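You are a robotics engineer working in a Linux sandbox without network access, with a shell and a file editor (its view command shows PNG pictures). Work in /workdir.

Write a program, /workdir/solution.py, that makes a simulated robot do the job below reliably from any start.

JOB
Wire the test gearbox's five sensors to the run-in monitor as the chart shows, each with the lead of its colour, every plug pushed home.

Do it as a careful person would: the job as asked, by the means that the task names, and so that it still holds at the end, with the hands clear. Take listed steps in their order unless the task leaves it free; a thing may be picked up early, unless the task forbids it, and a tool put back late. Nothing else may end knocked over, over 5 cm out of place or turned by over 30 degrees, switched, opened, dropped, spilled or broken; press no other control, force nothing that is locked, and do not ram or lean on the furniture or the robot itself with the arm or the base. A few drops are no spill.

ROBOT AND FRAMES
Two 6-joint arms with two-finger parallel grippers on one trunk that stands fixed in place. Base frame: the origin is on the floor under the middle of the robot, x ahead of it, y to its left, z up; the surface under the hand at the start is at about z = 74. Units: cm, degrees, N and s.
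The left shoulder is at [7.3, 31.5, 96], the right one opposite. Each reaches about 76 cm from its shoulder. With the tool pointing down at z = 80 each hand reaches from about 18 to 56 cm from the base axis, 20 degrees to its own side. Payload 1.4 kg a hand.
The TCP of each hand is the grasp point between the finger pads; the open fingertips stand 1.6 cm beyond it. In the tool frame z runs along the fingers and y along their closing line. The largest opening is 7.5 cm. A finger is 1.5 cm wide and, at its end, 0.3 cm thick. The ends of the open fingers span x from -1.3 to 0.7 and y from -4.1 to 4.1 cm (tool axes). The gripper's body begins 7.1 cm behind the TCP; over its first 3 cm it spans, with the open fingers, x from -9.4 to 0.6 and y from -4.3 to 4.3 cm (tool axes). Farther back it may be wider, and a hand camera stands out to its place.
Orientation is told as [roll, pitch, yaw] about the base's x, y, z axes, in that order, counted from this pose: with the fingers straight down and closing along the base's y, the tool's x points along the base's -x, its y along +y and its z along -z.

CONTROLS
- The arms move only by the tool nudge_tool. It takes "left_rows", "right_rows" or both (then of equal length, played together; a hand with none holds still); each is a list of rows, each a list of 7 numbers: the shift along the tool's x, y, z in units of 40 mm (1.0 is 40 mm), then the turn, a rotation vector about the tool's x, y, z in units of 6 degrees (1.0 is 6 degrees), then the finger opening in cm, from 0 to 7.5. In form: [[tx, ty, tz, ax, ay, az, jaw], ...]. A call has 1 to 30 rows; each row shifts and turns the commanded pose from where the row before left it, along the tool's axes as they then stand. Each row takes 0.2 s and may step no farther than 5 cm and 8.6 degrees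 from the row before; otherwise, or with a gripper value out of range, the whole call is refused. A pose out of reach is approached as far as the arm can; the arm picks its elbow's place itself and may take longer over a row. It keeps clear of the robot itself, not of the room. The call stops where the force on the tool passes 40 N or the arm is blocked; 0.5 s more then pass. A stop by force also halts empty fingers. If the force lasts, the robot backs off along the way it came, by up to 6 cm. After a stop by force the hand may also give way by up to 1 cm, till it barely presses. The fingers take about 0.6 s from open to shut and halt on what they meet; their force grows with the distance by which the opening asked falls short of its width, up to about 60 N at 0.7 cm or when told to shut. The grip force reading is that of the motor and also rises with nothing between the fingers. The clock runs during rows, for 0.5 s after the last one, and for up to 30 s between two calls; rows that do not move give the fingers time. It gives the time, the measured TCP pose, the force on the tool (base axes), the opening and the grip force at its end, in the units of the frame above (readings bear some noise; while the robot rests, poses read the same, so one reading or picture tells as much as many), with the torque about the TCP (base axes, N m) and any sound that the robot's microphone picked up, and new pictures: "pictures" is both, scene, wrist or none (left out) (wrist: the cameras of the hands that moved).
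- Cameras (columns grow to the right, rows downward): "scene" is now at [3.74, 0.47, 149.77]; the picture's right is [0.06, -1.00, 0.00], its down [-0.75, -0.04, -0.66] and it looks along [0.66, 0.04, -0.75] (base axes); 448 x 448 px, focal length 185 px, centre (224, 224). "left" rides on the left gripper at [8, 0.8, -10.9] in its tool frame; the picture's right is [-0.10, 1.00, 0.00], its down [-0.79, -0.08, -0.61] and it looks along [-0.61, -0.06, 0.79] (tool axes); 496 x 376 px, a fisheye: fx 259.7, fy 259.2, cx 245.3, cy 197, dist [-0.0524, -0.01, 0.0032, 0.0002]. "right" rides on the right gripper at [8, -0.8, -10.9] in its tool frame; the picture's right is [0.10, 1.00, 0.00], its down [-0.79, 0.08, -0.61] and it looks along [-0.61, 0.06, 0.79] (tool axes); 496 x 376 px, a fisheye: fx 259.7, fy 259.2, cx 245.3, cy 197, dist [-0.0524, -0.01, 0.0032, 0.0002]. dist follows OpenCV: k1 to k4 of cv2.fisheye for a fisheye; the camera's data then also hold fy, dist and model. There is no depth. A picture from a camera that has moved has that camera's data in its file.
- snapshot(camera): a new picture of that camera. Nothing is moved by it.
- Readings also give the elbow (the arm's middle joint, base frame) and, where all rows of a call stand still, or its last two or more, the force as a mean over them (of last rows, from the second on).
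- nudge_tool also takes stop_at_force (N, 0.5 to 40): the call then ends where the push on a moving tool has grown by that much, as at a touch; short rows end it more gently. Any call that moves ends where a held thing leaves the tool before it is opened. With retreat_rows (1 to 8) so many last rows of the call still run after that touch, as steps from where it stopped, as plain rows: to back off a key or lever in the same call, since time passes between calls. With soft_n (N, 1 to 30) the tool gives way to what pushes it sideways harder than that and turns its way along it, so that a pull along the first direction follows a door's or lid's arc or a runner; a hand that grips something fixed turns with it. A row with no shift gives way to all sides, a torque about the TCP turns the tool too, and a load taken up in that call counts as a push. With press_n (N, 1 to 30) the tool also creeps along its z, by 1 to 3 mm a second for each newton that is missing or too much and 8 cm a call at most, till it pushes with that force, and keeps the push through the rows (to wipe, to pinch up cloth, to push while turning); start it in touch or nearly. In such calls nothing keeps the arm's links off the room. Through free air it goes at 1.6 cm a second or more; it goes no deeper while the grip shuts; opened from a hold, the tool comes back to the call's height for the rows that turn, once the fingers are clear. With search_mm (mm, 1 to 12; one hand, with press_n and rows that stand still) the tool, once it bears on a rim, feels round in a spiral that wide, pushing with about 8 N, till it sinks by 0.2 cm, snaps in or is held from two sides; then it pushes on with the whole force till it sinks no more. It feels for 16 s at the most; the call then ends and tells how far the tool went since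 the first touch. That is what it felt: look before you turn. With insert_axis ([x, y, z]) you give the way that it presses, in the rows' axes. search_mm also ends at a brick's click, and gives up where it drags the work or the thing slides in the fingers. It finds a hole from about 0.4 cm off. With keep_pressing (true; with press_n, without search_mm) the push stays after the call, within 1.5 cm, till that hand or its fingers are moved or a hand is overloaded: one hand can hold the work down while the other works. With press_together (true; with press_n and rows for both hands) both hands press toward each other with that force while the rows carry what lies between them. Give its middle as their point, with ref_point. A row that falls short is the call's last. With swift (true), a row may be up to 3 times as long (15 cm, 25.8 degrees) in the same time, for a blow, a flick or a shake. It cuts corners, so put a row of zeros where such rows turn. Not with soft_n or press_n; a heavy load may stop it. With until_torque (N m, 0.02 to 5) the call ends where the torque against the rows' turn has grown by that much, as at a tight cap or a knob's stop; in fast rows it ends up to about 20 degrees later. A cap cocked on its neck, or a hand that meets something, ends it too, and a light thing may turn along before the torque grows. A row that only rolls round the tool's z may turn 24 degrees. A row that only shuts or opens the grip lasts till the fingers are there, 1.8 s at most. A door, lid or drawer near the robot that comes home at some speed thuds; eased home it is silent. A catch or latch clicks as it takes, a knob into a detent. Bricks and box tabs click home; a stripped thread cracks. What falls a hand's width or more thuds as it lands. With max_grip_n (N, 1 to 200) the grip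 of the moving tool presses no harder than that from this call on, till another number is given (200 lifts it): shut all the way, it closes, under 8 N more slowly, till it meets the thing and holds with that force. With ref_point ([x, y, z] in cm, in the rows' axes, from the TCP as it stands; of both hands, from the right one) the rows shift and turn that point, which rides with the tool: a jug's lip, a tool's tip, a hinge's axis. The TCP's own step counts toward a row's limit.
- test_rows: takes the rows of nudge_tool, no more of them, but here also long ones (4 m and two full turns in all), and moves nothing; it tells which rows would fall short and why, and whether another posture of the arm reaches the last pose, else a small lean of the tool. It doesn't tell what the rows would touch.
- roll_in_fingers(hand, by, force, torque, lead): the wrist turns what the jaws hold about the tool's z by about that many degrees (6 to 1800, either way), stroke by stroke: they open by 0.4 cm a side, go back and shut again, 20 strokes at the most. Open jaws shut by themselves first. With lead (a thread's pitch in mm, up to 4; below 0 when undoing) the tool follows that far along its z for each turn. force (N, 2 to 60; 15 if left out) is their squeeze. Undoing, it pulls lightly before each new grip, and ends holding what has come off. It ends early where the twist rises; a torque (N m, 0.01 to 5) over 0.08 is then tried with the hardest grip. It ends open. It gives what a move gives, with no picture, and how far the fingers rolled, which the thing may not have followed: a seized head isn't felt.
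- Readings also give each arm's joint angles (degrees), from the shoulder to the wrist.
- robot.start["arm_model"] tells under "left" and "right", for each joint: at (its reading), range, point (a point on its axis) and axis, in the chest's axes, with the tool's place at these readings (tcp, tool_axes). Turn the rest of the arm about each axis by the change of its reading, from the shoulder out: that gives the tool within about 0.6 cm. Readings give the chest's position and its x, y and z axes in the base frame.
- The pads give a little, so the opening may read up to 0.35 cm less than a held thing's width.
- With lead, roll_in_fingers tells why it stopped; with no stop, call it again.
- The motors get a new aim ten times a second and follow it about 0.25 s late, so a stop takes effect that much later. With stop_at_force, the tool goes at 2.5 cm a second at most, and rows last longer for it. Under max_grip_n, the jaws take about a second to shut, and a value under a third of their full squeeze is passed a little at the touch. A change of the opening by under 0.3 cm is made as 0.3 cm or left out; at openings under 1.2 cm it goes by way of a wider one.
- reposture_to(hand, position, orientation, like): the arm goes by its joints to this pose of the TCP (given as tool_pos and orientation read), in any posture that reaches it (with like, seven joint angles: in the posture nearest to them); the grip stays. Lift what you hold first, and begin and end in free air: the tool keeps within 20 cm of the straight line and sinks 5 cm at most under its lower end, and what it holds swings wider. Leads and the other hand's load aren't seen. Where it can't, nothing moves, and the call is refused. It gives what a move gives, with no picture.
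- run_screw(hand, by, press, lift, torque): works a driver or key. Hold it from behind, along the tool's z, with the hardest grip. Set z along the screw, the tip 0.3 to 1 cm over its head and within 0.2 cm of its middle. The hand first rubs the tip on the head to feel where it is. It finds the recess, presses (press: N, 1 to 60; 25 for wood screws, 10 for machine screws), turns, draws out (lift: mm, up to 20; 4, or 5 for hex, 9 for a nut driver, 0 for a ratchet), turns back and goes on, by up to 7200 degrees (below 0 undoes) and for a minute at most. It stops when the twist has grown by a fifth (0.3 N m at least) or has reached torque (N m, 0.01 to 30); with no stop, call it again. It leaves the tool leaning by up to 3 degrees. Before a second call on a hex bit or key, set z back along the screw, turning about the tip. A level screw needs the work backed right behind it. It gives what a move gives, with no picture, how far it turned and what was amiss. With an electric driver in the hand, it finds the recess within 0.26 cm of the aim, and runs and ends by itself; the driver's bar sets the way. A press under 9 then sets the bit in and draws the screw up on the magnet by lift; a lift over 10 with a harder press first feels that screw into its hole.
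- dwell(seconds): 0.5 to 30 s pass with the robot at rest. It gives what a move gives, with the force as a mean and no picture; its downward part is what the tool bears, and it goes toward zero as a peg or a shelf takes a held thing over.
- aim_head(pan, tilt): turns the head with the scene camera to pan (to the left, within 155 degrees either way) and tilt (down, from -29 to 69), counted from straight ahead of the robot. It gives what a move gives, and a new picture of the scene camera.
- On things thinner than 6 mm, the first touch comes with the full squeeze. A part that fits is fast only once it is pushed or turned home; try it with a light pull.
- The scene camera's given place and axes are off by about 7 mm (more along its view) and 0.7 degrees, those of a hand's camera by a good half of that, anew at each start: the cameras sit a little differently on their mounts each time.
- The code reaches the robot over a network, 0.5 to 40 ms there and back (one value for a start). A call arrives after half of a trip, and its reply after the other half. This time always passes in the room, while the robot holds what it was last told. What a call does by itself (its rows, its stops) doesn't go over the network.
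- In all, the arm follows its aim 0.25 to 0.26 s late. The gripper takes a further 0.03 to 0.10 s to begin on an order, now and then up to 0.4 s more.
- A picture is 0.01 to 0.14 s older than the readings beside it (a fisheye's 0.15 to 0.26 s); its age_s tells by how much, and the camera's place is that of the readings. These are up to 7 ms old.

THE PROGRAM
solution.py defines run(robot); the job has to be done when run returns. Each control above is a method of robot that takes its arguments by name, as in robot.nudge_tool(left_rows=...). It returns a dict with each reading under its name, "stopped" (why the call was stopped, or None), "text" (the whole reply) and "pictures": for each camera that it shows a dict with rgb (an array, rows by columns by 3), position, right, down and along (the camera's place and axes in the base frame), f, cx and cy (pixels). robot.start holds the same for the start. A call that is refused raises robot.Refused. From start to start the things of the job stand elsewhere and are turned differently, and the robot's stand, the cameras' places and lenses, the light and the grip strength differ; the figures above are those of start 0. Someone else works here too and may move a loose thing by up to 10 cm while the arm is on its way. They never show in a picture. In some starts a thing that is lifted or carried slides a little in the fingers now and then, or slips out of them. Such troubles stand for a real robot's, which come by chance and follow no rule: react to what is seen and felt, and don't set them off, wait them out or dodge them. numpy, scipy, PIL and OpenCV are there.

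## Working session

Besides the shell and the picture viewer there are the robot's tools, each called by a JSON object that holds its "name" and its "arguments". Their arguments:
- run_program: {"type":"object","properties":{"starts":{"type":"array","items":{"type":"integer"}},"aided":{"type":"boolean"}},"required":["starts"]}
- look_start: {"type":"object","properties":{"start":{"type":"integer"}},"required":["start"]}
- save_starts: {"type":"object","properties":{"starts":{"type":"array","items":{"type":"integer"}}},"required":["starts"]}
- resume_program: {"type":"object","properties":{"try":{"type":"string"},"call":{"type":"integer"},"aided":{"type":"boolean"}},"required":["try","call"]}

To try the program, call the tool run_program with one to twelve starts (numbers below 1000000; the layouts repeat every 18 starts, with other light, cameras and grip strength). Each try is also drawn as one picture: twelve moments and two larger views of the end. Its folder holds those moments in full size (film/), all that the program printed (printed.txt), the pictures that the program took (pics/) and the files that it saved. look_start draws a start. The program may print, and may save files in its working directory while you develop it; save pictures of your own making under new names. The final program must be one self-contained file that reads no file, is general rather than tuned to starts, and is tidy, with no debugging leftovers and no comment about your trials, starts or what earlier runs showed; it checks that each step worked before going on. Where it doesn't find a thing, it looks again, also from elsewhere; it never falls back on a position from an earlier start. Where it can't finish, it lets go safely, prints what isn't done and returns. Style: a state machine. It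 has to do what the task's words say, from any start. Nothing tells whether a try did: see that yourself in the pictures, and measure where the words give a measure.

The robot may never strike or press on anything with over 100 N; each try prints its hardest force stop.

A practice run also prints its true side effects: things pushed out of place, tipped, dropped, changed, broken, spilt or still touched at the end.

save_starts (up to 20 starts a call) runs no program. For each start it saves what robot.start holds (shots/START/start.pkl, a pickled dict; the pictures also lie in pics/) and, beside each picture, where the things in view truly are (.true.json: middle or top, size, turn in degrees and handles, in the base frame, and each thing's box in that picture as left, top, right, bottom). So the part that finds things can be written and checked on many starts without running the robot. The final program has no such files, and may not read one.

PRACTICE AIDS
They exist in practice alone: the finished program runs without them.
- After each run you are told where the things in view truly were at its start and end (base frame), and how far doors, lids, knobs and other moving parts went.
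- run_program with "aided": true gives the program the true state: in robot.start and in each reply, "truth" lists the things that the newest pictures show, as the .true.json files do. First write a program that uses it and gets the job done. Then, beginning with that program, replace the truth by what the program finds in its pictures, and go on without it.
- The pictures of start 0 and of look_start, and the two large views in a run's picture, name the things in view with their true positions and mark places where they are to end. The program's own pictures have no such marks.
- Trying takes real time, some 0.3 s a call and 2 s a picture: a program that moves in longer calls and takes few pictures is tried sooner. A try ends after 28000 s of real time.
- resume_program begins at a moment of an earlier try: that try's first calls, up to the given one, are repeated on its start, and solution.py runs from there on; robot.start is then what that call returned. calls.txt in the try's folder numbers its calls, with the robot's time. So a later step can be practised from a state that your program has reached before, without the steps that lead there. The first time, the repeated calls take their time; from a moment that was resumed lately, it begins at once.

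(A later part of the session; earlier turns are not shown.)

```bash
cd /workdir && sed -n 330,620p src/g_job.py; cat src/h_run.py src/0_head.txt
```

```text
        others = [(-10.0, y) for y in np.arange(-44.0, 53.0, 16.0)] + [(x, y) for x in (4.0, 16.0) for y in (50.0, -40.0)]
        middle = likely[0][1] if likely else SOCKET_Y[sockets[0]]
        bench.loose[colour], options = [], []
        for index, (x, y) in enumerate(likely + sorted(others, key=lambda place: abs(place[1] - middle) + 1.5 * place[0])):
            self.use(self.arm if y * self.arm.side > -14.0 else self.arms[self.arm.side > 0])
            self.merge(colour, self.survey(x, y, [colour])[colour])
            options = sorted(self.grip_options(wirers), key=lambda option: option[0])
            if len(bench.loose[colour]) >= len(sockets) or options and (options[0][0] < 18.0 or index + 1 >= len(likely)):
                break
        if options:
            _, self.plug, arm, self.forward, self.tilt = options[0]
            self.ready = self.forward and arm in wirers and self.tilt == GRIP_TILT
            partners = [plug[:3, 3] for plug in bench.loose[colour] if plug is not self.plug]
            partners += [place for place in expected if np.linalg.norm(place - self.plug[:3, 3]) > 3.0][-1:]
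            self.partner = (partners + [np.array([30.0, self.plug[1, 3], PLUG_Z])])[0]
            if len(sockets) == 2 or self.ready or self.placings < 2:
                self.use(arm)
                return "take_plug"
        if len(sockets) == 1:
            self.socket = self.seated_socket()
            self.efforts[colour] += 1
            return "unplug"
        self.efforts[colour] += PATIENCE // 2
        return "choose_lead"

    def take_plug(self):
        """Look at the plug from above and from between the fingers, and grip it."""
        arm, colour, plug, forward, tilt = self.arm, self.colour, self.plug, self.forward, self.tilt
        self.bench.loose[colour] = [plug, frame(self.partner)][:len(self.open_sockets(colour))]
        jaw = JAWS[self.failures(plug, arm, forward, tilt) % len(JAWS)]
        self.tried.append((plug, (arm, forward, tilt)))

        def plan():
            mismatch = self.bench.plan_grip(arm, plug, forward, 30.0, tilt=tilt)
            if mismatch is None:
                raise Setback("the plug cannot be gripped as it lies")
            return mismatch

        for _ in range(3):
            mismatch = plan()
            self.travel(hover_pose(grip_pose(plug, forward, mismatch, tilt)), jaw=jaw + 0.04 * abs(mismatch))
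            sight = Sight(arm.look())
            fit, _, seen = sight.plug_near(colour, plug[:3, 3], heading_of(plug) + np.arange(-24, 25, 12), 2.5)
            self.log("hover", seen, fit, mismatch, forward, tilt, arm.hand)
            distance, angle = separation(seen, plug)
            if fit < 0.42 or angle > 90.0:
                raise Setback("the plug does not lie as it was seen")
            plug = seen
            if distance < 1.5 and angle < 15.0:
                break
        ray = np.r_[apply(inverse(plug), sight.view.pose[:3, 3]), 0, 0, 0]
        doubt = spread(0.4, 0.3, 0.3, 4.0, 6.0, 5.0) + np.outer(ray, ray) / (ray @ ray)
        plug, doubt, share = trace_plug(sight, colour, plug, doubt)
        self.log("above", plug, np.degrees(np.arcsin(-plug[2, 0])), share)
        mismatch = plan()
        grip = grip_pose(plug, forward, mismatch, tilt)
        arm.move(shifted(grip, [0, 0, 3.0]), shifted(grip, [0, 0, 1.1]), jaw=jaw + 0.04 * abs(mismatch), step=1.5)
        closer, _, share = trace_plug(Sight(arm.look()), colour, plug, doubt + spread(0.15, 0.15, 0.15, 1.0, 1.0, 1.0))
        self.log("low", closer, np.degrees(np.arcsin(-closer[2, 0])), share)
        if share > 0.35:
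            plug = closer
        grip = grip_pose(plug, forward, mismatch, tilt)
        arm.move(grip)
        arm.settle(grip, slack=(0.22, 0.22, 0.14), lean=2.5, tries=2)
        self.held = between_fingers(arm.tool(), plug)
        self.log("gripping", arm.tool()[:3, 3] - grip[:3, 3], arm.force)
        if not arm.shut():
            raise Setback(f"the fingers shut to {arm.width} cm, so not on the plug alone")
        self.log("gripped", arm.width, forward, self.ready)
        self.tried.pop()
        self.misses = 0
        if tilt == FETCH_TILT:
            return "fetch"
        if len(self.open_sockets(colour)) == 2:
            return "lay_out"
        self.socket = self.open_sockets(colour)[0]
        return "aim" if self.ready else "put_down"

    def fetch(self):
        """Shift a plug that can only be gripped from above toward the open bench before the stand."""
        arm, bench = self.arm, self.bench
        self.efforts[self.colour] += 1
        tool = arm.tool()
        way = np.array([bench.stand[0, 3] - 10.0, arm.side * np.clip(arm.side * tool[1, 3], 0.0, 48.0), 0.0])
        way = (way - tool[:3, 3]) * [1, 1, 0]
        pose = shifted(tool, way * min(1.0, 7.0 / np.linalg.norm(way)) + [0, 0, 0.7])
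        arm.move(shifted(tool, [0, 0, 2.5]), shifted(pose, [0, 0, 2.0]), pose, step=1.5)
        bench.loose[self.colour][0] = arm.tool() @ self.held
        self.let_go()
        self.log("set down")
        return "find_plug"

    def lay_out(self):
        """Lift the lead till its other plug dangles, and lay that where it can be gripped forward."""
        arm, colour, forward, bench = self.arm, self.colour, self.forward, self.bench
        if self.ready:
            errands = self.errands(colour, arm)
        else:
            errands = [(taker, None) for taker in self.wirers(self.chart[colour])]
            self.efforts[colour] += 1
        plan = bench.plan_laying(colour, arm, errands)
        if plan is None:
            raise Setback("no place to lay the lead out")
        _, spot, self.socket = plan
        self.log("spot", spot, self.socket, plan[0])
        tool = arm.tool()
        x = np.clip(self.partner[0], 39.0, 46.0) if self.partner[0] > 31.0 else 28.0
        over = np.array([x, arm.side * np.clip(arm.side * self.partner[1], 2.0, 54.0), 0])
        while not arm.reaches(hang_pose(arm, over, forward)):
            over += 0.1 * (np.array([42.0, arm.side * 15.0, 0]) - over)
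        between = (over + tool[:3, 3]) / 2
        bench.loose[colour] = [frame(over), spot]
        bench.leads[colour][:] = 0.0
        self.travel(arm.facing([*between[:2], BENCH_Z + 36.0], 55.0))
        arm.move(hang_pose(arm, over, forward))
        self.log("hung")
        bench.loose[colour].reverse()
        arm.move(hang_pose(arm, apply(spot, [4.0, 0, 0]), forward), step=2.0)
        self.log("over spot")
        arm.move(*[hang_pose(arm, apply(spot, [-along, 0, 0]), forward, lower)
                   for along, lower in ((-3.0, 4.0), (2.0, 9.0), (9.0, 15.0), (21.0, 27.0))], step=2.5)
        self.log("laid")
        self.placings = 0
        if self.ready:
            del bench.loose[colour][1:]
            return "aim"
        way = np.sign(spot[1, 0])
        self.set_down(spot[1, 3] - way * (LEAD_SPAN + 1.0), way * 90.0 + 180.0 * forward)
        return "find_plug"

    def put_down(self):
        """Set the held plug down so that it can be gripped afresh."""
        arm, colour = self.arm, self.colour
        self.placings += 1
        self.efforts[colour] += 1
        sockets, plug = self.open_sockets(colour), None
        if len(sockets) == 1 and self.tilt == GRIP_TILT:
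            plug = self.bench.plan_placing(colour, arm, self.forward, self.wirers(sockets), self.seated_socket())
        self.log("placing", plug)
        if plug is None:
            self.set_down(arm.tool()[1, 3], 0.0)
            return "find_plug"
        pose = shifted(grip_pose(plug, self.forward), [0, 0, 0.5])
        self.travel(hover_pose(pose), step=3.0)
        arm.move(pose, step=2.0)
        self.bench.loose[colour] = [plug]
        self.let_go()
        self.log("set down")
        return "find_plug"

    def aim(self):
        """Bring the pin just below its socket, and see the hole and how the plug sits in the fingers."""
        arm = self.arm
        if self.misses >= len(PECKS):
            raise Setback("the pin does not find its hole")
        if not self.misses:
            self.roll = self.bench.plan_roll(arm, self.socket)
            self.travel(shifted(self.in_line(MOUTH - 4.0), [0, 0, -1.0]), step=3.0)
        for below in (1.0, 1.3, 1.7):
            self.rehearse(MOUTH - 2.2, MOUTH - 2.2, -below * rot([self.roll, 0, 0])[1:, 2])
            before = self.stray()
            holes = self.look_at_held(0.1 if self.misses else 0.4)
            if separation(self.held, HELD_FORWARD)[1] > 20.0 or not arm.reaches(self.in_line(0.0), self.in_line(MOUTH - 1.0)):
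                raise Setback("the plug sits askew in the fingers")
            if self.socket in holes and np.linalg.norm(self.stray() - before) < 0.7:
                break
        return "enter"

    def enter(self):
        """Set the pin on the face just above the hole; pressed on, it slides down and in."""
        aside = self.rehearse(MOUTH - 0.9, MOUTH + 0.2, np.array(PECKS[self.misses]))
        self.misses += 1
        self.log("at mouth", self.depth() - MOUTH, self.stray(), self.arm.force)
        rows = np.arange(15)
        zigzag = np.outer(0.2 * np.sin(1.5 * rows) * (rows < 9), [1.0, 0.0])
        self.press(MOUTH + np.interp(rows, [0, 9, 14], [0.3, 1.3, 1.8]), np.interp(rows, [9, 14], [0.0, 4.0]),
                   aside=np.outer(np.interp(rows, [9, 14], [1.0, 0.0]), aside) + zigzag)
        self.log("entered", self.depth() - MOUTH, self.stray(), self.arm.force)
        unloaded = self.calibration.values, self.calibration.covariance, self.held
        holes = self.look_at_held(0.1)
        inside = self.depth() > MOUTH - 0.25 and np.linalg.norm(self.stray()) < (0.3 if holes else 0.45)
        self.calibration.values, self.calibration.covariance, self.held = unloaded
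        return "push" if inside or not self.draw_back() else "aim"

    def push(self):
        """Twist and push the plug, harder each time, till it snaps home."""
        arm, socket = self.arm, self.socket
        twists, last = [0.0, 3.0, 6.0, 0.0, -6.0, -6.0, 0.0, 5.0, 0.0, 0.0], 4.0
        arm.heard("snap")
        self.pushes[socket] += 1
        try:
            for force in PUSHES:
                share = np.minimum(np.arange(1, len(twists) + 1) / 5.0, 1.0)
                self.press(self.depth() * (1.0 - share), last + (force - last) * share, twists)
                self.log("pushed", force, self.depth(), self.stray(), arm.force, arm.sounds)
                last = force
                if arm.heard("snap"):
                    self.snapped.add(socket)
                    break
                if self.depth() < MOUTH + 0.9 and force > PUSHES[0] or np.linalg.norm(self.stray()) > 1.3:
                    if self.draw_back():
                        return "aim"
            self.press(min(self.depth(), 0.0), [last / 2, 0.0, 0.0])
        except Setback as trouble:
            print(f"{self.colour}, push: {trouble}")
            if arm.heard("snap"):
                self.snapped.add(socket)
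        return "check_seat"

    def check_seat(self):
        """Let go of the plug and see that it is home."""
        arm = self.arm
        arm.release()
        self.bench.filled[self.socket] = self.colour
        if not self.open_sockets(self.colour):
            self.bench.loose[self.colour] = []
        arm.move(shifted(arm.tool(), [-0.5, 0, 2.5]), self.over_socket(), step=2.0)
        self.use(arm)
        return "find_plug" if self.is_home(self.look_at_socket()) or self.pushes[self.socket] > 4 else "push_again"

    def push_again(self):
        self.grip_seated()
        self.misses = 1
        return "push"

    def unplug(self):
        """Draw the seated plug out again, to lay the lead out anew."""
        self.grip_seated()
        for force in PUSHES:
            rows = np.arange(12)
            self.press(np.interp(rows, [0, 11], [0.0, MOUTH - 2.0]), np.interp(rows, [0, 3, 6], [-5.0, -force, 0.0]))
            self.log("unplugged", self.depth())
            if self.depth() < MOUTH - 0.5:
                break
        else:
            self.arm.release()
            raise Setback("the plug does not come out")
        self.arm.heard("pop")
        del self.bench.filled[self.socket]
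        self.snapped.discard(self.socket)
        self.partner = ([plug[:3, 3] for plug in self.bench.loose[self.colour]] + [np.array([30.0, self.arm.tool()[1, 3], PLUG_Z])])[0]
        self.misses = self.pushes[self.socket] = 0
        return "lay_out"

    def recover(self):
        """After a setback: get the hand clear and its command in step, and take up the lead again."""
        arm = self.arm
        if self.colour is None:
            return "read_chart"
        if not arm.holding:
            arm.release(max(arm.jaw, 2.9))
        elif self.socket is not None and self.depth() > MOUTH - 1.0 and np.linalg.norm(self.stray()) < 2.0:
            if not self.draw_back():
                return "push"
        tool = arm.tool()
        rise = shifted(tool, [0, 0, max(0.5, BENCH_Z + 11.0 - tool[2, 3])])
        poses = [pose for pose in (shifted(rise, [-1.5, 0, 0]), rise, shifted(rise, [2.0, 0, 0])) if arm.reaches(pose)]
        if poses:
            arm.move(poses[0], step=3.0)
        self.use(arm)
        return "put_down" if arm.holding else "find_plug"

    def inspect(self):
        """Look at every plug once more; one that is not home is taken up again."""
        for socket in sorted(set(self.bench.filled) - self.inspected)[::int(self.arm.side)]:
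            self.socket, self.colour = socket, self.bench.filled[socket]
            self.inspected.add(socket)
            self.use(self.nearest_wirer(socket))
            self.travel(self.over_socket(), jaw=3.2)
            if not self.is_home(self.look_at_socket()) and self.pushes[socket] <= 4:
                return "push_again"
        return "finish"

    def finish(self):
        """Let go of anything held, take the hands clear and tell what is not done."""
        arm = self.arm
        if arm.holding:
            self.attempt(self.set_down, arm.tool()[1, 3], 0.0)
        if arm.holding or arm.tool()[2, 3] < BENCH_Z + 9.0:
            self.attempt(self.let_go)
        if self.colour:
            self.attempt(self.rest)
        undone = [] if self.chart else ["the chart was not read, so nothing is wired"]
        for colour, sockets in self.chart.items():
            undone += [f"the {colour} lead is not home in {SOCKET_NAMES[socket]}" for socket in sockets if socket not in self.home]
        print("Not done: " + "; ".join(undone) if undone else "All five leads are wired as the chart shows.")
        return None



def run(robot):
    job = Job(robot)
    while job.state:
        job.step()
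"""Wire the test gearbox's five sensors to the run-in monitor as the chart shows.

The head camera reads the chart and places the test stand.  The hand cameras then calibrate each arm
on the row of sockets, and keep doing so while it works.  For each lead, a hand lifts one plug till the
other dangles and lays that where it can be gripped from behind; each plug is then aimed by sight, slid
into its hole, twisted and pushed till it snaps, and looked at.  `Job` is the state machine.
"""
```

```bash
cd /workdir && cat src/c_stand.py src/d_plugs.py
```

```text
# ---------------------------------------------------------------- seeing the sockets and the fingertips

def socket_points(stand):
    return apply(stand, np.c_[np.zeros(10), SOCKET_Y, np.full(10, SOCKET_HEIGHT)])


def hole_score(grey, cell):
    """How much darker each spot is than the darkest side of the ring round it."""
    reach = int(0.9 / cell) + 1
    y, x = np.mgrid[-reach:reach + 1, -reach:reach + 1] * cell
    radius, angle = np.hypot(x, y), np.arctan2(y, x)
    masks = [radius < 0.24]
    masks += [(radius > 0.52) & (radius < 0.85) & (np.cos(angle - k * np.pi / 4) > 0.9) for k in range(8)]
    means = [cv2.filter2D(grey, -1, (mask / mask.sum()).astype(np.float32)) for mask in masks]
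    return np.log((np.min(means[1:], axis=0) + 4) / (means[0] + 4))


def hole_candidates(view, stand, reach):
    """Likely holes near the row of sockets: their y, z in the stand's frame, and their scores."""
    cell, top, left = 0.07, SOCKET_HEIGHT + reach + 1.0, SOCKET_Y[0] + 2.0 * reach + 1.0
    width, height = int((np.ptp(SOCKET_Y) + 4.0 * reach + 2.0) / cell), int((2.0 * reach + 2.0) / cell)
    points = apply(stand, grid([0, left, top], [0, -cell, 0], [0, 0, -cell], width, height))
    score = hole_score(view.sample(points).mean(2), cell)
    rows, columns = np.nonzero((score == ndimage.maximum_filter(score, 11)) & (score > 0.3))
    rays = points[rows, columns] - view.pose[:3, 3]
    usable = view.within(view.project(points[rows, columns]), 8.0)
    usable &= rays @ stand[:3, 0] > 0.6 * np.linalg.norm(rays, axis=1)
    return np.c_[left - columns * cell, top - rows * cell][usable], score[rows, columns][usable]


def hole_pixel(view, stand, spot):
    """The middle of a hole near this y, z of the stand, as a pixel."""
    cell, reach = 0.04, 25
    y, x = np.mgrid[-reach:reach + 1, -reach:reach + 1] * cell
    radius = np.hypot(x, y)
    for _ in range(3):
        points = np.stack([np.zeros_like(x), spot[0] - x, spot[1] - y], -1)
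        grey = view.sample(apply(stand, points)).mean(2)
        rim, core = np.percentile(grey[(radius > 0.5) & (radius < 0.8)], 25), grey[radius < 0.2].mean()
        weight = np.clip((rim - grey) / max(rim - core, 1.0) - 0.25, 0, 0.6) * (radius < 0.58) + 1e-9
        spot = spot - np.array([(weight * x).sum(), (weight * y).sum()]) / weight.sum()
    return view.project(apply(stand, [0, *spot]))


def find_sockets(view, stand, reach, among):
    """Match holes to the row of sockets, which may be off by `reach` cm.  Gives {socket: pixel}."""
    spots, scores = hole_candidates(view, stand, reach)
    best, best_score = {}, 0.0
    for seed, socket in itertools.product(range(len(spots)), among):
        offset = spots[seed] - [SOCKET_Y[socket], SOCKET_HEIGHT]
        if abs(offset[0]) > 2.0 * reach or abs(offset[1]) > reach:
            continue
        pairs = {socket: seed}
        for other in sorted(among, key=lambda other: abs(SOCKET_Y[other] - SOCKET_Y[socket]))[1:]:
            known = np.array(list(pairs))
            span = SOCKET_Y[known] - SOCKET_Y[other]
            offsets = spots[list(pairs.values())] - np.c_[SOCKET_Y[known], np.full(len(known), SOCKET_HEIGHT)]
            terms = np.c_[np.ones(len(known)), span] / (1.0 + np.abs(span))[:, None]
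            trend = np.linalg.solve(terms.T @ terms + np.diag([0, 0.02]),
                                    terms.T @ (offsets / (1.0 + np.abs(span))[:, None]))
            miss = np.linalg.norm((spots - trend[0] - [SOCKET_Y[other], SOCKET_HEIGHT]) * [1, 1.6], axis=1)
            if miss.min() < 0.35 + 0.15 * min(reach, 4.0):
                pairs[other] = miss.argmin()
        total = sum(min(scores[i], 0.8) + 0.5 for i in pairs.values()) - 0.1 * np.linalg.norm(offset) / reach
        if total > best_score:
            best, best_score = pairs, total
    return {int(socket): hole_pixel(view, stand, spots[i]) for socket, i in best.items()}


def register(arm, view, reach=1.0, least=2, among=range(10)):
    """Correct the calibration, and the view's pose, by the sockets in the picture; gives those that fitted."""
    calibration = arm.calibration
    found = find_sockets(view, calibration.stand(), reach, among)
    while len(found) >= least:
        sockets, pixels = list(found), np.array(list(found.values()))

        def residual(values):
            seen = view.project(socket_points(calibration.stand(values))[sockets], arm.camera(values))
            return (seen - pixels).ravel() / 0.3

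        values, covariance = calibration.trial(arm.hand, residual)
        misses = np.linalg.norm(residual(values).reshape(-1, 2), axis=1)
        if misses.max() < 3.5:
            change = values - calibration.values
            if change @ np.linalg.solve(calibration.covariance, change) > 60.0:
                return []
            calibration.values, calibration.covariance = values, covariance
            view.pose = arm.camera()
            return sockets
        del found[sockets[misses.argmax()]]
    return []


def fingertip_pixel(view, guess):
    """The point of the dark finger that ends near this pixel, or None."""
    zoom, half = 4, 26
    patch = cv2.getRectSubPix(view.rgb, (2 * half + 1, 2 * half + 1), tuple(map(float, guess))).max(2)
    patch = cv2.resize(cv2.GaussianBlur(patch.astype(np.float32), (0, 0), 0.6), None, fx=zoom, fy=zoom,
                       interpolation=cv2.INTER_CUBIC)
    dark, light = np.percentile(patch[-8 * zoom:], 15), np.median(patch[:12 * zoom])
    if light < 1.6 * dark + 10:
        return None
    labels, _ = ndimage.label(patch < (dark + light) / 2)
    touching = np.bincount(labels[-1], minlength=2)[1:]
    if not touching.any():
        return None
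    rows, columns = np.nonzero(labels == touching.argmax() + 1)
    near = rows < rows.min() + 1.5 * zoom
    if rows.min() < 2 * zoom or np.ptp(columns[rows < rows.min() + 6 * zoom]) > 14 * zoom:
        return None
    return guess - half + (np.array([columns[near].mean(), rows.min()]) + 0.5) / zoom - 0.5


def register_fingers(arm, view):
    """Correct the camera's seat by the two open fingertips; tells whether both were seen."""
    tips = np.array([[FINGERTIP[0], side * (arm.width / 2 + FINGERTIP[1]), FINGERTIP[2]] for side in (-1, 1)])
    pixels = [fingertip_pixel(view, guess) for guess in view.project(tips, arm.seat())]
    if any(pixel is None for pixel in pixels):
        return False

    def residual(values):
        return (view.project(tips, arm.seat(values)) - pixels).ravel() / 0.5

    values, covariance = arm.calibration.trial(arm.hand, residual)
    change = values - arm.calibration.values
    if change @ np.linalg.solve(arm.calibration.covariance, change) > 30.0:
        return False
    arm.calibration.values, arm.calibration.covariance = values, covariance
    view.pose = arm.camera()
    return True



# ---------------------------------------------------------------- seeing the plugs

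def lathe_points(*rings):
    turn = np.linspace(0, 2 * np.pi, 12, endpoint=False)
    return np.vstack([np.c_[np.full(12, x), radius * np.cos(turn), radius * np.sin(turn)] for x, radius in rings])


def rounded_box(low, high, radius):
    ways = np.array([way for way in itertools.product((-1.0, -0.5, 0.0, 0.5, 1.0), repeat=3) if np.abs(way).max() == 1])
    ways = ways / np.linalg.norm(ways, axis=1)[:, None]
    middle = (np.array(low) + high) / 2
    return np.array([corner + radius * way for corner in box_points(np.add(low, radius), np.subtract(high, radius))
                     for way in ways if ((corner - middle) * way >= 0).all()])


BODY = rounded_box([-1.41, -0.73, -0.73], [1.48, 0.73, 0.73], 0.3)
RELIEF = lathe_points((-1.4, 0.45), (-2.8, 0.25))
COLLAR = lathe_points((1.4, 0.65), (PLUG_COLLAR, 0.65))
PIN = lathe_points((PLUG_COLLAR, 0.3), (PLUG_TIP - 0.2, 0.3), (PLUG_TIP, 0.1))
BEYOND_PIN = box_points([PLUG_TIP + 0.6, -0.7, -0.4], [PLUG_TIP + 1.6, 0.7, -0.1])

# What stands on and beside the bench, and the bench's top (stand frame).
MONITOR = box_points([0, -24.2, 0], [13.0, 3.3, 13.7])
SENSOR_ROW = box_points([0, 5.0, 0], [4.0, 35.0, 9.0])
GEARBOX = box_points([3.0, 5.0, 0], [16.0, 35.0, 19.0])
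WALL = box_points([-60.0, 70.0, -20.0], [60.0, 120.0, 120.0])
BENCH_LOW, BENCH_HIGH = np.array([-20.0, -56.0]), np.array([40.0, 64.0])


def ramp(values, low, high):
    return np.clip((values - low) / (high - low), 0.0, 1.0)


def fill(canvas, pixels, value=1.0):
    hull = cv2.convexHull(np.round(np.clip(pixels, -2000, 2000) * 16).astype(np.int32))
    return cv2.fillConvexPoly(canvas, hull, value, cv2.LINE_8, 4)


class Sight:
    """What a view shows: for each pixel, how much it has of each lead's colour and of bare metal."""

    def __init__(self, view):
        self.view = view
        logs = np.log(cv2.GaussianBlur(view.rgb.astype(np.float32), (0, 0), 0.6) + 6.0)
        warm, cool, light = logs[..., 0] - logs[..., 1], logs[..., 1] - logs[..., 2], logs.max(2)
        wood = (warm > 0.11) & (warm < 0.42) & (cool > 0.18) & (cool < 0.62) & (light > 4.0)
        wood_warm, wood_cool, wood_light = [np.median(part[wood]) if wood.sum() > 500 else usual
                                            for part, usual in ((warm, 0.23), (cool, 0.34), (light, 4.8))]
        grey = 1.0 - ramp(np.hypot(warm - 0.02, cool - 0.03) / np.hypot(wood_warm, wood_cool), 0.3, 0.65)
        lit = ramp(light, 2.7, 3.1)
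        self.maps = {
            "red": ramp(warm - wood_warm, 0.25, 0.6) * (1.0 - ramp(cool - wood_cool, 0.3, 0.6)) * lit,
            "green": ramp(-warm, 0.0, 0.35) * ramp(cool, 0.0, 0.15) * lit,
            "blue": ramp(-cool, 0.05, 0.35) * lit,
            "yellow": ramp(cool - wood_cool, 0.15, 0.45) * ramp(warm, -0.15, -0.02) * ramp(-warm, -0.7, -0.5) * lit,
            "white": grey * ramp(light - wood_light, -0.45, -0.2),
            "metal": grey * ramp(light - wood_light, -0.9, -0.6)}
        self.grey, self.light = grey, light
        self.shown = (1.0 - grey * (1.0 - ramp(light - wood_light, -0.9, -0.6))) * lit
        rows, columns = np.indices(light.shape)
        self.shown *= view.within(np.stack([columns, rows], -1))

    def body_mask(self, pose):
        return fill(np.zeros(self.light.shape, np.uint8), self.view.project(apply(pose, BODY)), 1) > 0

    def cover(self, colour, pose):
        """The share of a plug's body at this pose that has this colour."""
        inside = self.body_mask(pose)
        return self.maps[colour][inside].sum() / max(inside.sum(), 1)

    def own(self, colour, pose):
        """The map of a colour; white is judged against the light on a plug at this pose."""
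        inside = self.body_mask(pose)
        if colour != "white" or not inside.any():
            return self.maps[colour]
        return self.grey * ramp(self.light - np.percentile((self.light * self.grey)[inside], 65), -0.9, -0.2)

    def hide(self, corners):
        """Leave out what the hull of these points covers in the picture."""
        points = outline_points(corners, 7)
        points = points[apply(inverse(self.view.pose), points)[:, 2] > 1.0]
        if len(points) > 2:
            fill(self.shown, self.view.project(points), 0.0)

    def from_above(self, points, name):
        pixels = self.view.project(points)
        return lookup(self.maps[name] * self.shown, pixels), lookup(self.shown, pixels)

    def match(self, colour, centre, headings, reach, cell):
        """The pose of a plug lying near `centre` that fits best, how well it fits and how much of it is seen."""
        half, room = int(7.0 / cell), int(reach / cell)
        size, eye = 2 * (half + room) + 1, self.view.pose[:3, 3] - centre
        points = grid(centre - [(half + room) * cell, (half + room) * cell, 0], [cell, 0, 0], [0, cell, 0], size, size)
        own, shown = self.from_above(points, colour)
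        own, metal = 2 * own - shown, 2 * self.from_above(points, "metal")[0] - shown
        band = cv2.getStructuringElement(cv2.MORPH_ELLIPSE, (2 * int(0.5 / cell) + 1,) * 2)
        best = (-np.inf,)
        for heading in headings:
            parts = []
            for part in (BODY, RELIEF, PIN, BEYOND_PIN):
                part = part @ rot([0, 0, heading]).T
                flat = eye[:2] + (part[:, :2] - eye[:2]) * (eye[2] / (eye[2] - part[:, 2:]))
                parts.append(fill(np.zeros((2 * half + 1,) * 2, np.float32), flat / cell + half))
            plastic = np.maximum(parts[0], parts[1])
            pin = parts[2] * (1 - plastic)
            whole = plastic + pin
            own_shape = plastic - (cv2.dilate(plastic, band) - plastic) * (1 - pin * (colour == "white"))
            own_shape -= pin * (colour != "white")
            pin_shape = pin - 0.4 * cv2.dilate(pin, band) * (1 - whole)
            fits = cv2.matchTemplate(own, own_shape, cv2.TM_CCORR) + cv2.matchTemplate(metal, pin_shape, cv2.TM_CCORR)
            if colour == "white":
                fits -= 3.0 * cv2.matchTemplate(own + shown, parts[3], cv2.TM_CCORR)
            row, column = np.unravel_index(fits.argmax(), fits.shape)
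            fit = fits[row, column] / (np.abs(own_shape).sum() + np.abs(pin_shape).sum())
            if fit > best[0]:
                window = np.s_[row:row + 2 * half + 1, column:column + 2 * half + 1]
                filled = ((own + shown)[window] * parts[0]).sum() / (2 * parts[0].sum())
                best = (fit, filled, level_pose(points[row + half, column + half], heading))
        return best

    def relief_light(self, pose):
        """How bright a white plug's strain relief would be at this pose; its pin is darker."""
        return self.view.sample(apply(pose, grid([-2.0, -0.15, 0.2], [-0.2, 0, 0], [0, 0.1, 0], 6, 4)), self.light).mean()

    def plug_near(self, colour, centre, headings=range(0, 360, 12), reach=1.0):
        """Like `match`, from coarse to fine."""
        pose = self.match(colour, centre, headings, reach, 0.15)[2]
        if colour == "white" and self.relief_light(nudged(pose, [0, 0, 0, 0, 0, 180])) > self.relief_light(pose) + 0.12:
            pose = nudged(pose, [0, 0, 0, 0, 0, 180])
        pose = self.match(colour, pose[:3, 3], heading_of(pose) + np.arange(-9, 10, 3), 0.4, 0.08)[2]
        return self.match(colour, pose[:3, 3], heading_of(pose) + np.arange(-2, 3), 0.2, 0.05)

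    def plugs(self, colour, stand, reach=42.0):
        """The plugs of this colour that lie on the bench, best fit first."""
        cell, low = 0.2, BENCH_LOW - 3.0
        width, height = ((BENCH_HIGH + 3.0 - low) / cell).astype(int)
        points = apply(stand, grid([*low, PLUG_HALF[2]], [cell, 0, 0], [0, cell, 0], width, height))
        rays = points - self.view.pose[:3, 3]
        distance = np.linalg.norm(rays, axis=-1)
        own = self.from_above(points, colour)[0] * (distance < reach) * (-rays[..., 2] > 0.4 * distance)
        solid = cv2.GaussianBlur(own, (0, 0), 0.5 / cell)
        peaks = np.nonzero((solid == ndimage.maximum_filter(solid, 13)) & (solid > 0.62))
        found = []
        for index in np.argsort(-solid[peaks])[:8]:
            fit, filled, pose = self.plug_near(colour, points[peaks][index])
            if fit > 0.35 and filled > 0.6:
                found.append((fit, filled, pose))
        found.sort(key=lambda item: -item[0])
        return [item for index, item in enumerate(found)
                if all(separation(item[2], other[2])[0] > 1.4 for other in found[:index])]


def body_outline(view, pose):
    """Points of the plug where its body's outline runs in a view, and the outward normals in the picture."""
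    body, *others = [view.project(apply(pose, part)).astype(np.float32) for part in (BODY, RELIEF, COLLAR, PIN)]
    ring = cv2.convexHull(body, returnPoints=False)[:, 0]
    ring = np.r_[ring, ring[0]]
    run = np.r_[0.0, np.cumsum(np.linalg.norm(np.diff(body[ring], axis=0), axis=1))]

    def spaced(values, shift=0.0):
        stations = (np.linspace(0.0, run[-1], 64, endpoint=False) + shift) % run[-1]
        return np.stack([np.interp(stations, run, column) for column in values[ring].T], -1)

    along = spaced(body, 1.0) - spaced(body, -1.0)
    normals = np.c_[along[:, 1], -along[:, 0]] / np.maximum(np.linalg.norm(along, axis=1), 1e-6)[:, None]
    hulls = [cv2.convexHull(other) for other in others]
    free = [all(cv2.pointPolygonTest(hull, tuple(pixel), True) < -0.5 for hull in hulls) for pixel in spaced(body)]
    return spaced(BODY)[free], normals[free]


def find_edges(rgb, own, pixels, normals, reach):
    """The pixels, along these normals, at which a plug's colour ends, and how clear each such edge is."""
    offsets = np.arange(-reach - 3.0, reach + 3.01, 0.5)
    lines = pixels[:, None] + offsets[:, None] * normals[:, None]
    sideways = (normals[:, ::-1] * [1, -1])[:, None]
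    colours = np.mean([lookup(rgb, lines + shift * sideways) for shift in (-1.2, 0.0, 1.2)], 0)
    slope = 2.0 * np.linalg.norm(ndimage.gaussian_filter1d(colours, 1.4, axis=1, order=1), axis=2)
    ending = np.clip(-14.0 * ndimage.gaussian_filter1d(lookup(own, lines), 3.0, axis=1, order=1), 0.0, 1.0)
    peak = (slope >= np.roll(slope, 1, 1)) & (slope > np.roll(slope, -1, 1)) & (np.abs(offsets) <= reach)
    clear = peak * ending * slope / (slope + 4.0)
    rows, best = np.arange(len(pixels)), (clear * np.exp(-0.5 * (offsets / reach) ** 2)).argmax(1).clip(1, None)
    before, at, after = (slope[rows, best + shift] for shift in (-1, 0, 1))
    offset = offsets[best] + 0.25 * peak[rows, best] * (after - before) / np.maximum(2 * at - before - after, 1e-3)
    return pixels + offset[:, None] * normals, clear[rows, best]


def trace_plug(sight, colour, pose, covariance):
    """Fit a plug's body to the edges in a close view, starting from a pose that is known to this covariance.

    Gives the new pose and covariance, and the share of the outline that is seen where it should be.
    """
    view, root = sight.view, np.linalg.cholesky(covariance)
    rgb, own = view.rgb.astype(np.float32), sight.own(colour, pose)

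    def pixels_at(values, points):
        return view.project(apply(nudged(pose, root @ values), points))

    def slopes(values, points, normals):
        here = pixels_at(values, points)
        return np.array([((pixels_at(values + 1e-3 * e, points) - here) * normals).sum(1) for e in np.eye(6)]).T * 1e3

    def fit(values, reaches):
        for reach in reaches:
            points, normals = body_outline(view, nudged(pose, root @ values))
            if len(points) < 12:
                return -1.0, 0.0, values, np.eye(6)
            edges, clear = find_edges(rgb, own, pixels_at(values, points), normals, reach)
            slope = slopes(values, points, normals)
            for _ in range(3):
                error = ((pixels_at(values, points) - edges) * normals).sum(1)
                weight = clear / (1.0 + (error / (0.3 * reach)) ** 2) ** 2 / (0.3 * reach) ** 2
                normal = slope.T @ (slope * weight[:, None]) + np.eye(6)
                values = values - np.linalg.solve(normal, slope.T @ (weight * error) + values)
        share = np.mean(ramp(clear, 0.05, 0.3) * (1.0 - ramp(np.abs(error), 0.7, 1.7)))
        bare = np.mean(1.0 - ramp(lookup(own, (pixels_at(values, points) - 2.0 * normals)[None]), 0.1, 0.5))
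        return share - 0.5 * bare - 0.015 * values @ values, share, values, normal

    points, normals = body_outline(view, pose)
    if len(points) < 12 or not view.within(view.project(pose[:3, 3]), 10.0):
        return pose, covariance, 0.0
    ways = np.linalg.svd(slopes(np.zeros(6), points, normals), full_matrices=False)[2]
    starts = [np.zeros(6), *ways[:2], *-ways[:2], 2.0 * ways[0], -2.0 * ways[0]]
    results = [fit(start, (8.0, 6.0, 4.0, 2.5, 2.5)) for start in starts] + [fit(np.zeros(6), (3.0, 2.5, 2.5))]
    _, share, values, normal = max(results, key=lambda result: result[0])
    return nudged(pose, root @ values), root @ np.linalg.inv(normal) @ root.T, share
```

```bash
cd /workdir && cat exp/drive.py dev.py final.py vw.py hv2.py an8.py an6.py; ls runs | tail -30
```

```text
from core import *
import core
from dev import *
def fmt(o):
    if isinstance(o,np.ndarray) and o.shape==(4,4): return f'<{o[0,3]:.1f},{o[1,3]:.1f},{o[2,3]:.2f},{heading_of(o):.0f}>'
    if isinstance(o,dict): return '{'+' '.join(f'{k}:{fmt(v)}' for k,v in o.items() if not(isinstance(v,list) and not v))+'}'
    if isinstance(o,(list,tuple)): return '['+','.join(fmt(v) for v in o)+']'
    if isinstance(o,(float,np.floating)): return f'{o:.2f}'
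    return str(o)
FILM=os.path.exists('/workdir/FILM')
LOG=[None,None,None]
def log(self,*w):
    r=self.robot; s=f'{r.n} '+' '.join(fmt(x) for x in w)
    if FILM and w[0] in('laid','set down'): r.snapshot(camera='scene')
    if r.truth and self.colour and w[0] in ('laid','set down','seat','held','low','hung'):
        s+='  T '+' '.join(f"{t['centre']}/{t['yaw']-90:.0f}/{t.get('tilt')}" for t in plugs(r,self.colour))
    print(s,file=LOG[0],flush=True)
Job.log=log
look=Arm.look
def spy(self):
    v=look(self); j=LOG[2]
    try: stand=j.bench.stand
    except Exception: stand=None
    pickle.dump(dict(n=self.robot.n,hand=self.hand,pose=v.pose,tool=self.tool(),stand=stand,state=j.state,colour=j.colour,filled=dict(j.bench.filled),held=getattr(j,'held',None),socket=j.socket,caller=sys._getframe(1).f_code.co_name),LOG[1]); LOG[1].flush()
    return v
Arm.look=spy
def drive(robot,ck=None,until=None,limit=1500,setup=None):
    import builtins,traceback
    cv2.setNumThreads(1)
    LOG[0]=open('dev.txt','w'); LOG[1]=open('views.pkl','wb')
    def both(*a,**k):
        builtins.print(r.n,*[str(x)[:110] for x in a],**k); builtins.print(r.n,'!!',*a,file=LOG[0],flush=True)
    core.print=both
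    if ck: r=Tap(robot,int(os.path.basename(ck)[:4])); job=load('/workdir/runs/'+ck,r)
    else: r=Tap(robot); job=Job(r)
    LOG[2]=job
    if setup: setup(job)
    t0=time.time()
    while job.state and not (until and until(job)) and r.n<limit and not os.path.exists('/workdir/STOP'):
        for a in job.arms: a.reply={k:v for k,v in a.reply.items() if k not in('pictures','truth')}
        save(r,job,job.state)
        try: job.step()
        except Exception:
            both(traceback.format_exc()[-100:]); builtins.print(traceback.format_exc(),file=LOG[0],flush=True); break
    both('END',job.state,len(job.bench.filled),job.efforts,r.n,'calls',int(time.time()-t0),'s',int(time.process_time()),'cpu')
"""Development harness: logs calls, saves checkpoints."""
import pickle, copyreg, io, os, cv2, numpy as np, time, sys
np.set_printoptions(precision=2,suppress=True,linewidth=200)
def pack(r):
    if not isinstance(r,dict) or not r.get('pictures'): return r
    r=dict(r); r['pictures']={k:dict(p,rgb=cv2.imencode('.png',p['rgb'])[1].tobytes()) for k,p in r['pictures'].items()}
    return r
def unpack(r):
    if not isinstance(r,dict) or not r.get('pictures'): return r
    r=dict(r); r['pictures']={k:dict(p,rgb=cv2.imdecode(np.frombuffer(p['rgb'],np.uint8),1)) for k,p in r['pictures'].items()}
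    return r
class Tap:
    def __init__(self,robot,n=0):
        self._r=robot; self.n=n; self.start=robot.start; self.Refused=robot.Refused; self.truth=robot.start.get('truth')
        self._f=open('log.pkl','wb'); pickle.dump((n,'start',{},pack(robot.start)),self._f)
    def __getattr__(self,name):
        if name.startswith('_'): raise AttributeError(name)
        f=getattr(self._r,name)
        def call(**kw):
            self.n+=1
            try: r=f(**kw)
            except self.Refused as e:
                pickle.dump((self.n,name,kw,str(e)),self._f); self._f.flush(); raise
            if r.get('truth'): self.truth=r['truth']
            pickle.dump((self.n,name,kw,pack(r)),self._f); self._f.flush()
            return r
        return call
class Refused(Exception): pass
class Replay:
    """Feeds logged replies."""
    Refused=Refused
    def __init__(self,folder,n=0):
        self.log={e[0]:e for e in read_log(folder)}; self.n=n; self.start=unpack(self.log[min(self.log)][3]); self.truth=None
    def __getattr__(self,name):
        if name.startswith('_'): raise AttributeError(name)
        def call(**kw):
            self.n+=1
            if self.n not in self.log: raise EOFError
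            n,nm,k,r=self.log[self.n]
            if nm!=name: raise EOFError(f'call {n}: logged {nm}, asked {name}')
            if isinstance(r,str): raise Refused(r)
            if r.get('truth'): self.truth=r['truth']
            return unpack(r)
        return call
def read_log(folder):
    out=[]
    with open(os.path.join(folder,'log.pkl'),'rb') as f:
        while True:
            try: out.append(pickle.load(f))
            except Exception: return out
class _P(pickle.Pickler):
    def persistent_id(self,o): return 'robot' if isinstance(o,(Tap,Replay)) else None
def save(tap,state,name=''):
    os.makedirs('ck',exist_ok=True)
    with open(f'ck/{tap.n:04d}{"_"+name if name else ""}.pkl','wb') as f: _P(f).dump(state)
def load(path,tap):
    class U(pickle.Unpickler):
        def persistent_load(self,p): return tap
    return U(open(path,'rb')).load()
def plugs(tap,colour):
    out=[]
    for t in tap.truth or []:
        if t['name']==colour+' plug': out.append(t)
    return out
def show(tag,a,goal=None):
    t=a.tool(); s=f'{a.robot.n} {tag} pos {t[:3,3]} w {a.width} F {a.force}'
    from core import rotvec
    if goal is not None: s+=f' err {t[:3,3]-goal[:3,3]} {rotvec(t[:3,:3]@goal[:3,:3].T)}'
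    print(s)
def tr(tap,colour): print('   ',[(t['centre'],t['yaw']-90,t.get('tilt')) for t in plugs(tap,colour)])
def notes(a): return [l for l in a.reply['text'].split('\n') if not l.startswith(('left','right','time','chest','head','stops so'))]
import re
s=open('/workdir/src/0_head.txt').read()+open('/workdir/core.py').read()
s=s.replace('''    def log(self, *words):
        pass

''','')
s=''.join(l for l in s.splitlines(True) if not l.lstrip().startswith('self.log('))
open('/workdir/final_solution.py','w').write(s); compile(s,'x','exec'); print(len(s.splitlines()),'lines')
import sys; sys.path[:0]=['/workdir']
from core import *
from dev import *
def views(run):
    out=[]
    with open(f'/workdir/runs/{run}/views.pkl','rb') as f:
        while True:
            try: out.append(pickle.load(f))
            except Exception: return out
_L={}
def get(run,n):
    if run not in _L: _L.clear(); _L[run]=({e[0]:e for e in read_log('/workdir/runs/'+run)},{v['n']:v for v in views(run)})
    L,V=_L[run]; m=V[n]; r=unpack(L[n][3]); v=View(r['pictures'][m['hand']],m['pose']); return v,m,r.get('truth')
def full(run,n,gamma=.8,flip=True):
    v,m,t=get(run,n); im=(255*(v.rgb/255.)**gamma).astype(np.uint8)
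    im=np.ascontiguousarray(im[::-1,::-1,::-1] if flip else im[:,:,::-1]); cv2.putText(im,f"{run} {n} {m['hand']} {m['colour']}",(3,14),0,.5,(0,255,255)); return im
if __name__=='__main__':
    from plot import sheet
    ims=[]
    for a in sys.argv[1:]:
        if '_' in a: run=a
        else: ims.append(full(run,int(a)))
    sheet(ims,3)
from vw import *
from plot import sheet
ims=[]
for a in sys.argv[1:]:
    if '_' in a: run=a; continue
    v,m,t=get(run,int(a)); P=socket_points(m['stand']); c=v.project(P[m['socket']]); Z=4; w,h=60,47
    im=cv2.getRectSubPix(v.rgb,(2*w+1,2*h+1),(float(c[0]),float(c[1]-10))); im=(255*(im/255.)**.7).astype(np.uint8)
    im=np.ascontiguousarray(cv2.resize(im,None,fx=Z,fy=Z,interpolation=cv2.INTER_CUBIC)[:,:,::-1])
    f=lambda p:tuple(np.round((p-c+[w,h+10]+.5)*Z).astype(int).tolist())
    for p in v.project(P): cv2.circle(im,f(p),3,(0,255,0),-1)
    found=find_sockets(v,m['stand'],1.0,[s for s in range(10) if s not in m['filled']])
    for p in found.values(): cv2.circle(im,f(p),7,(0,0,255),1)
    im=np.ascontiguousarray(im[::-1,::-1]); cv2.putText(im,f"{run} {a} {m['hand']} {m['socket']}",(3,14),0,.5,(0,255,255)); ims.append(im)
sheet(ims,3)
import sys; sys.path[:0]=['/workdir','/workdir/exp']
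from core import *
import core,re,glob
from dev import *
for run in sys.argv[1:]:
  L={e[0]:e for e in read_log(f'runs/{run}')}
  for ck in sorted(glob.glob(f'runs/{run}/ck/*_push.pkl')):
    r=Replay.__new__(Replay); r.log=L; r.n=int(os.path.basename(ck)[:4]); r.truth=None
    job=load(ck,r); send=Arm.send
    def spy(self,commands,jaw=None):
        p=self.chain.forward(self.command); t0=self.reading
        try: send(self,commands,jaw)
        finally:
            rows=L[r.n][2][self.hand+'_rows']; st=self.reply['stopped']; k=int(re.search(r'row (\d+)',st).group(1)) if st and 'row' in st else len(rows)
            D=[]
            for row in rows:
                p=nudged(p,np.r_[np.array(row[:3])*4,np.array(row[3:6])*6]); D.append(p)
            d=D[k-1]; f=lambda a:'%.1f/%.0f'%separation(a,self.reading)
            print(run[4:],r.n,self.hand[0],job.socket,f'{k}/{len(rows)}',(st or '')[31:52],'lag',f(d),'end',f(D[-1]),'F',self.force,'dep %.2f'%job.depth(),self.reply.get('heard') or '', ' '.join(f(q) for q in D[max(0,k-4):k]) if st else '')
    Arm.send=spy; core.print=lambda *a:None
    try: job.push()
    except EOFError: pass
    Arm.send=send
import sys; sys.path[:0]=['/workdir','/workdir/exp']
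from core import *
import core
from dev import *
import glob
run,first,last=sys.argv[1],int(sys.argv[2]),int(sys.argv[3])
cks=sorted(glob.glob(f'runs/{run}/ck/*.pkl'))
ck=[c for c in cks if int(os.path.basename(c)[:4])<=first][-1]
r=Replay(f'runs/{run}',int(os.path.basename(ck)[:4])); job=load(ck,r)
send=Arm.send
def spy(self,commands,jaw=None):
    try: send(self,commands,jaw)
    finally:
        if r.n>=first: print(r.n,self.hand[0],job.state[:6],len(commands),'m',self.motor,'c-m',self.command-self.motor,'ld',self.load,'F',self.force,[l[:150] for l in notes(self) if l.strip()])
    if r.n>=last: sys.exit()
Arm.send=spy
while job.state: job.step()
009_start0
010_start0
011_start0
012_start0
013_start0
014_start0
015_start0
016_start0
017_start0
018_start0
019_start0
019_start2
020_start2
021_start0
022_start0
023_start0
024_start0
024_start1
024_start2
024_start3
025_start0
026_start0
027_start0
028_start0
029_start0
030_start0
031_start0
031_start10
031_start4
031_start6
```

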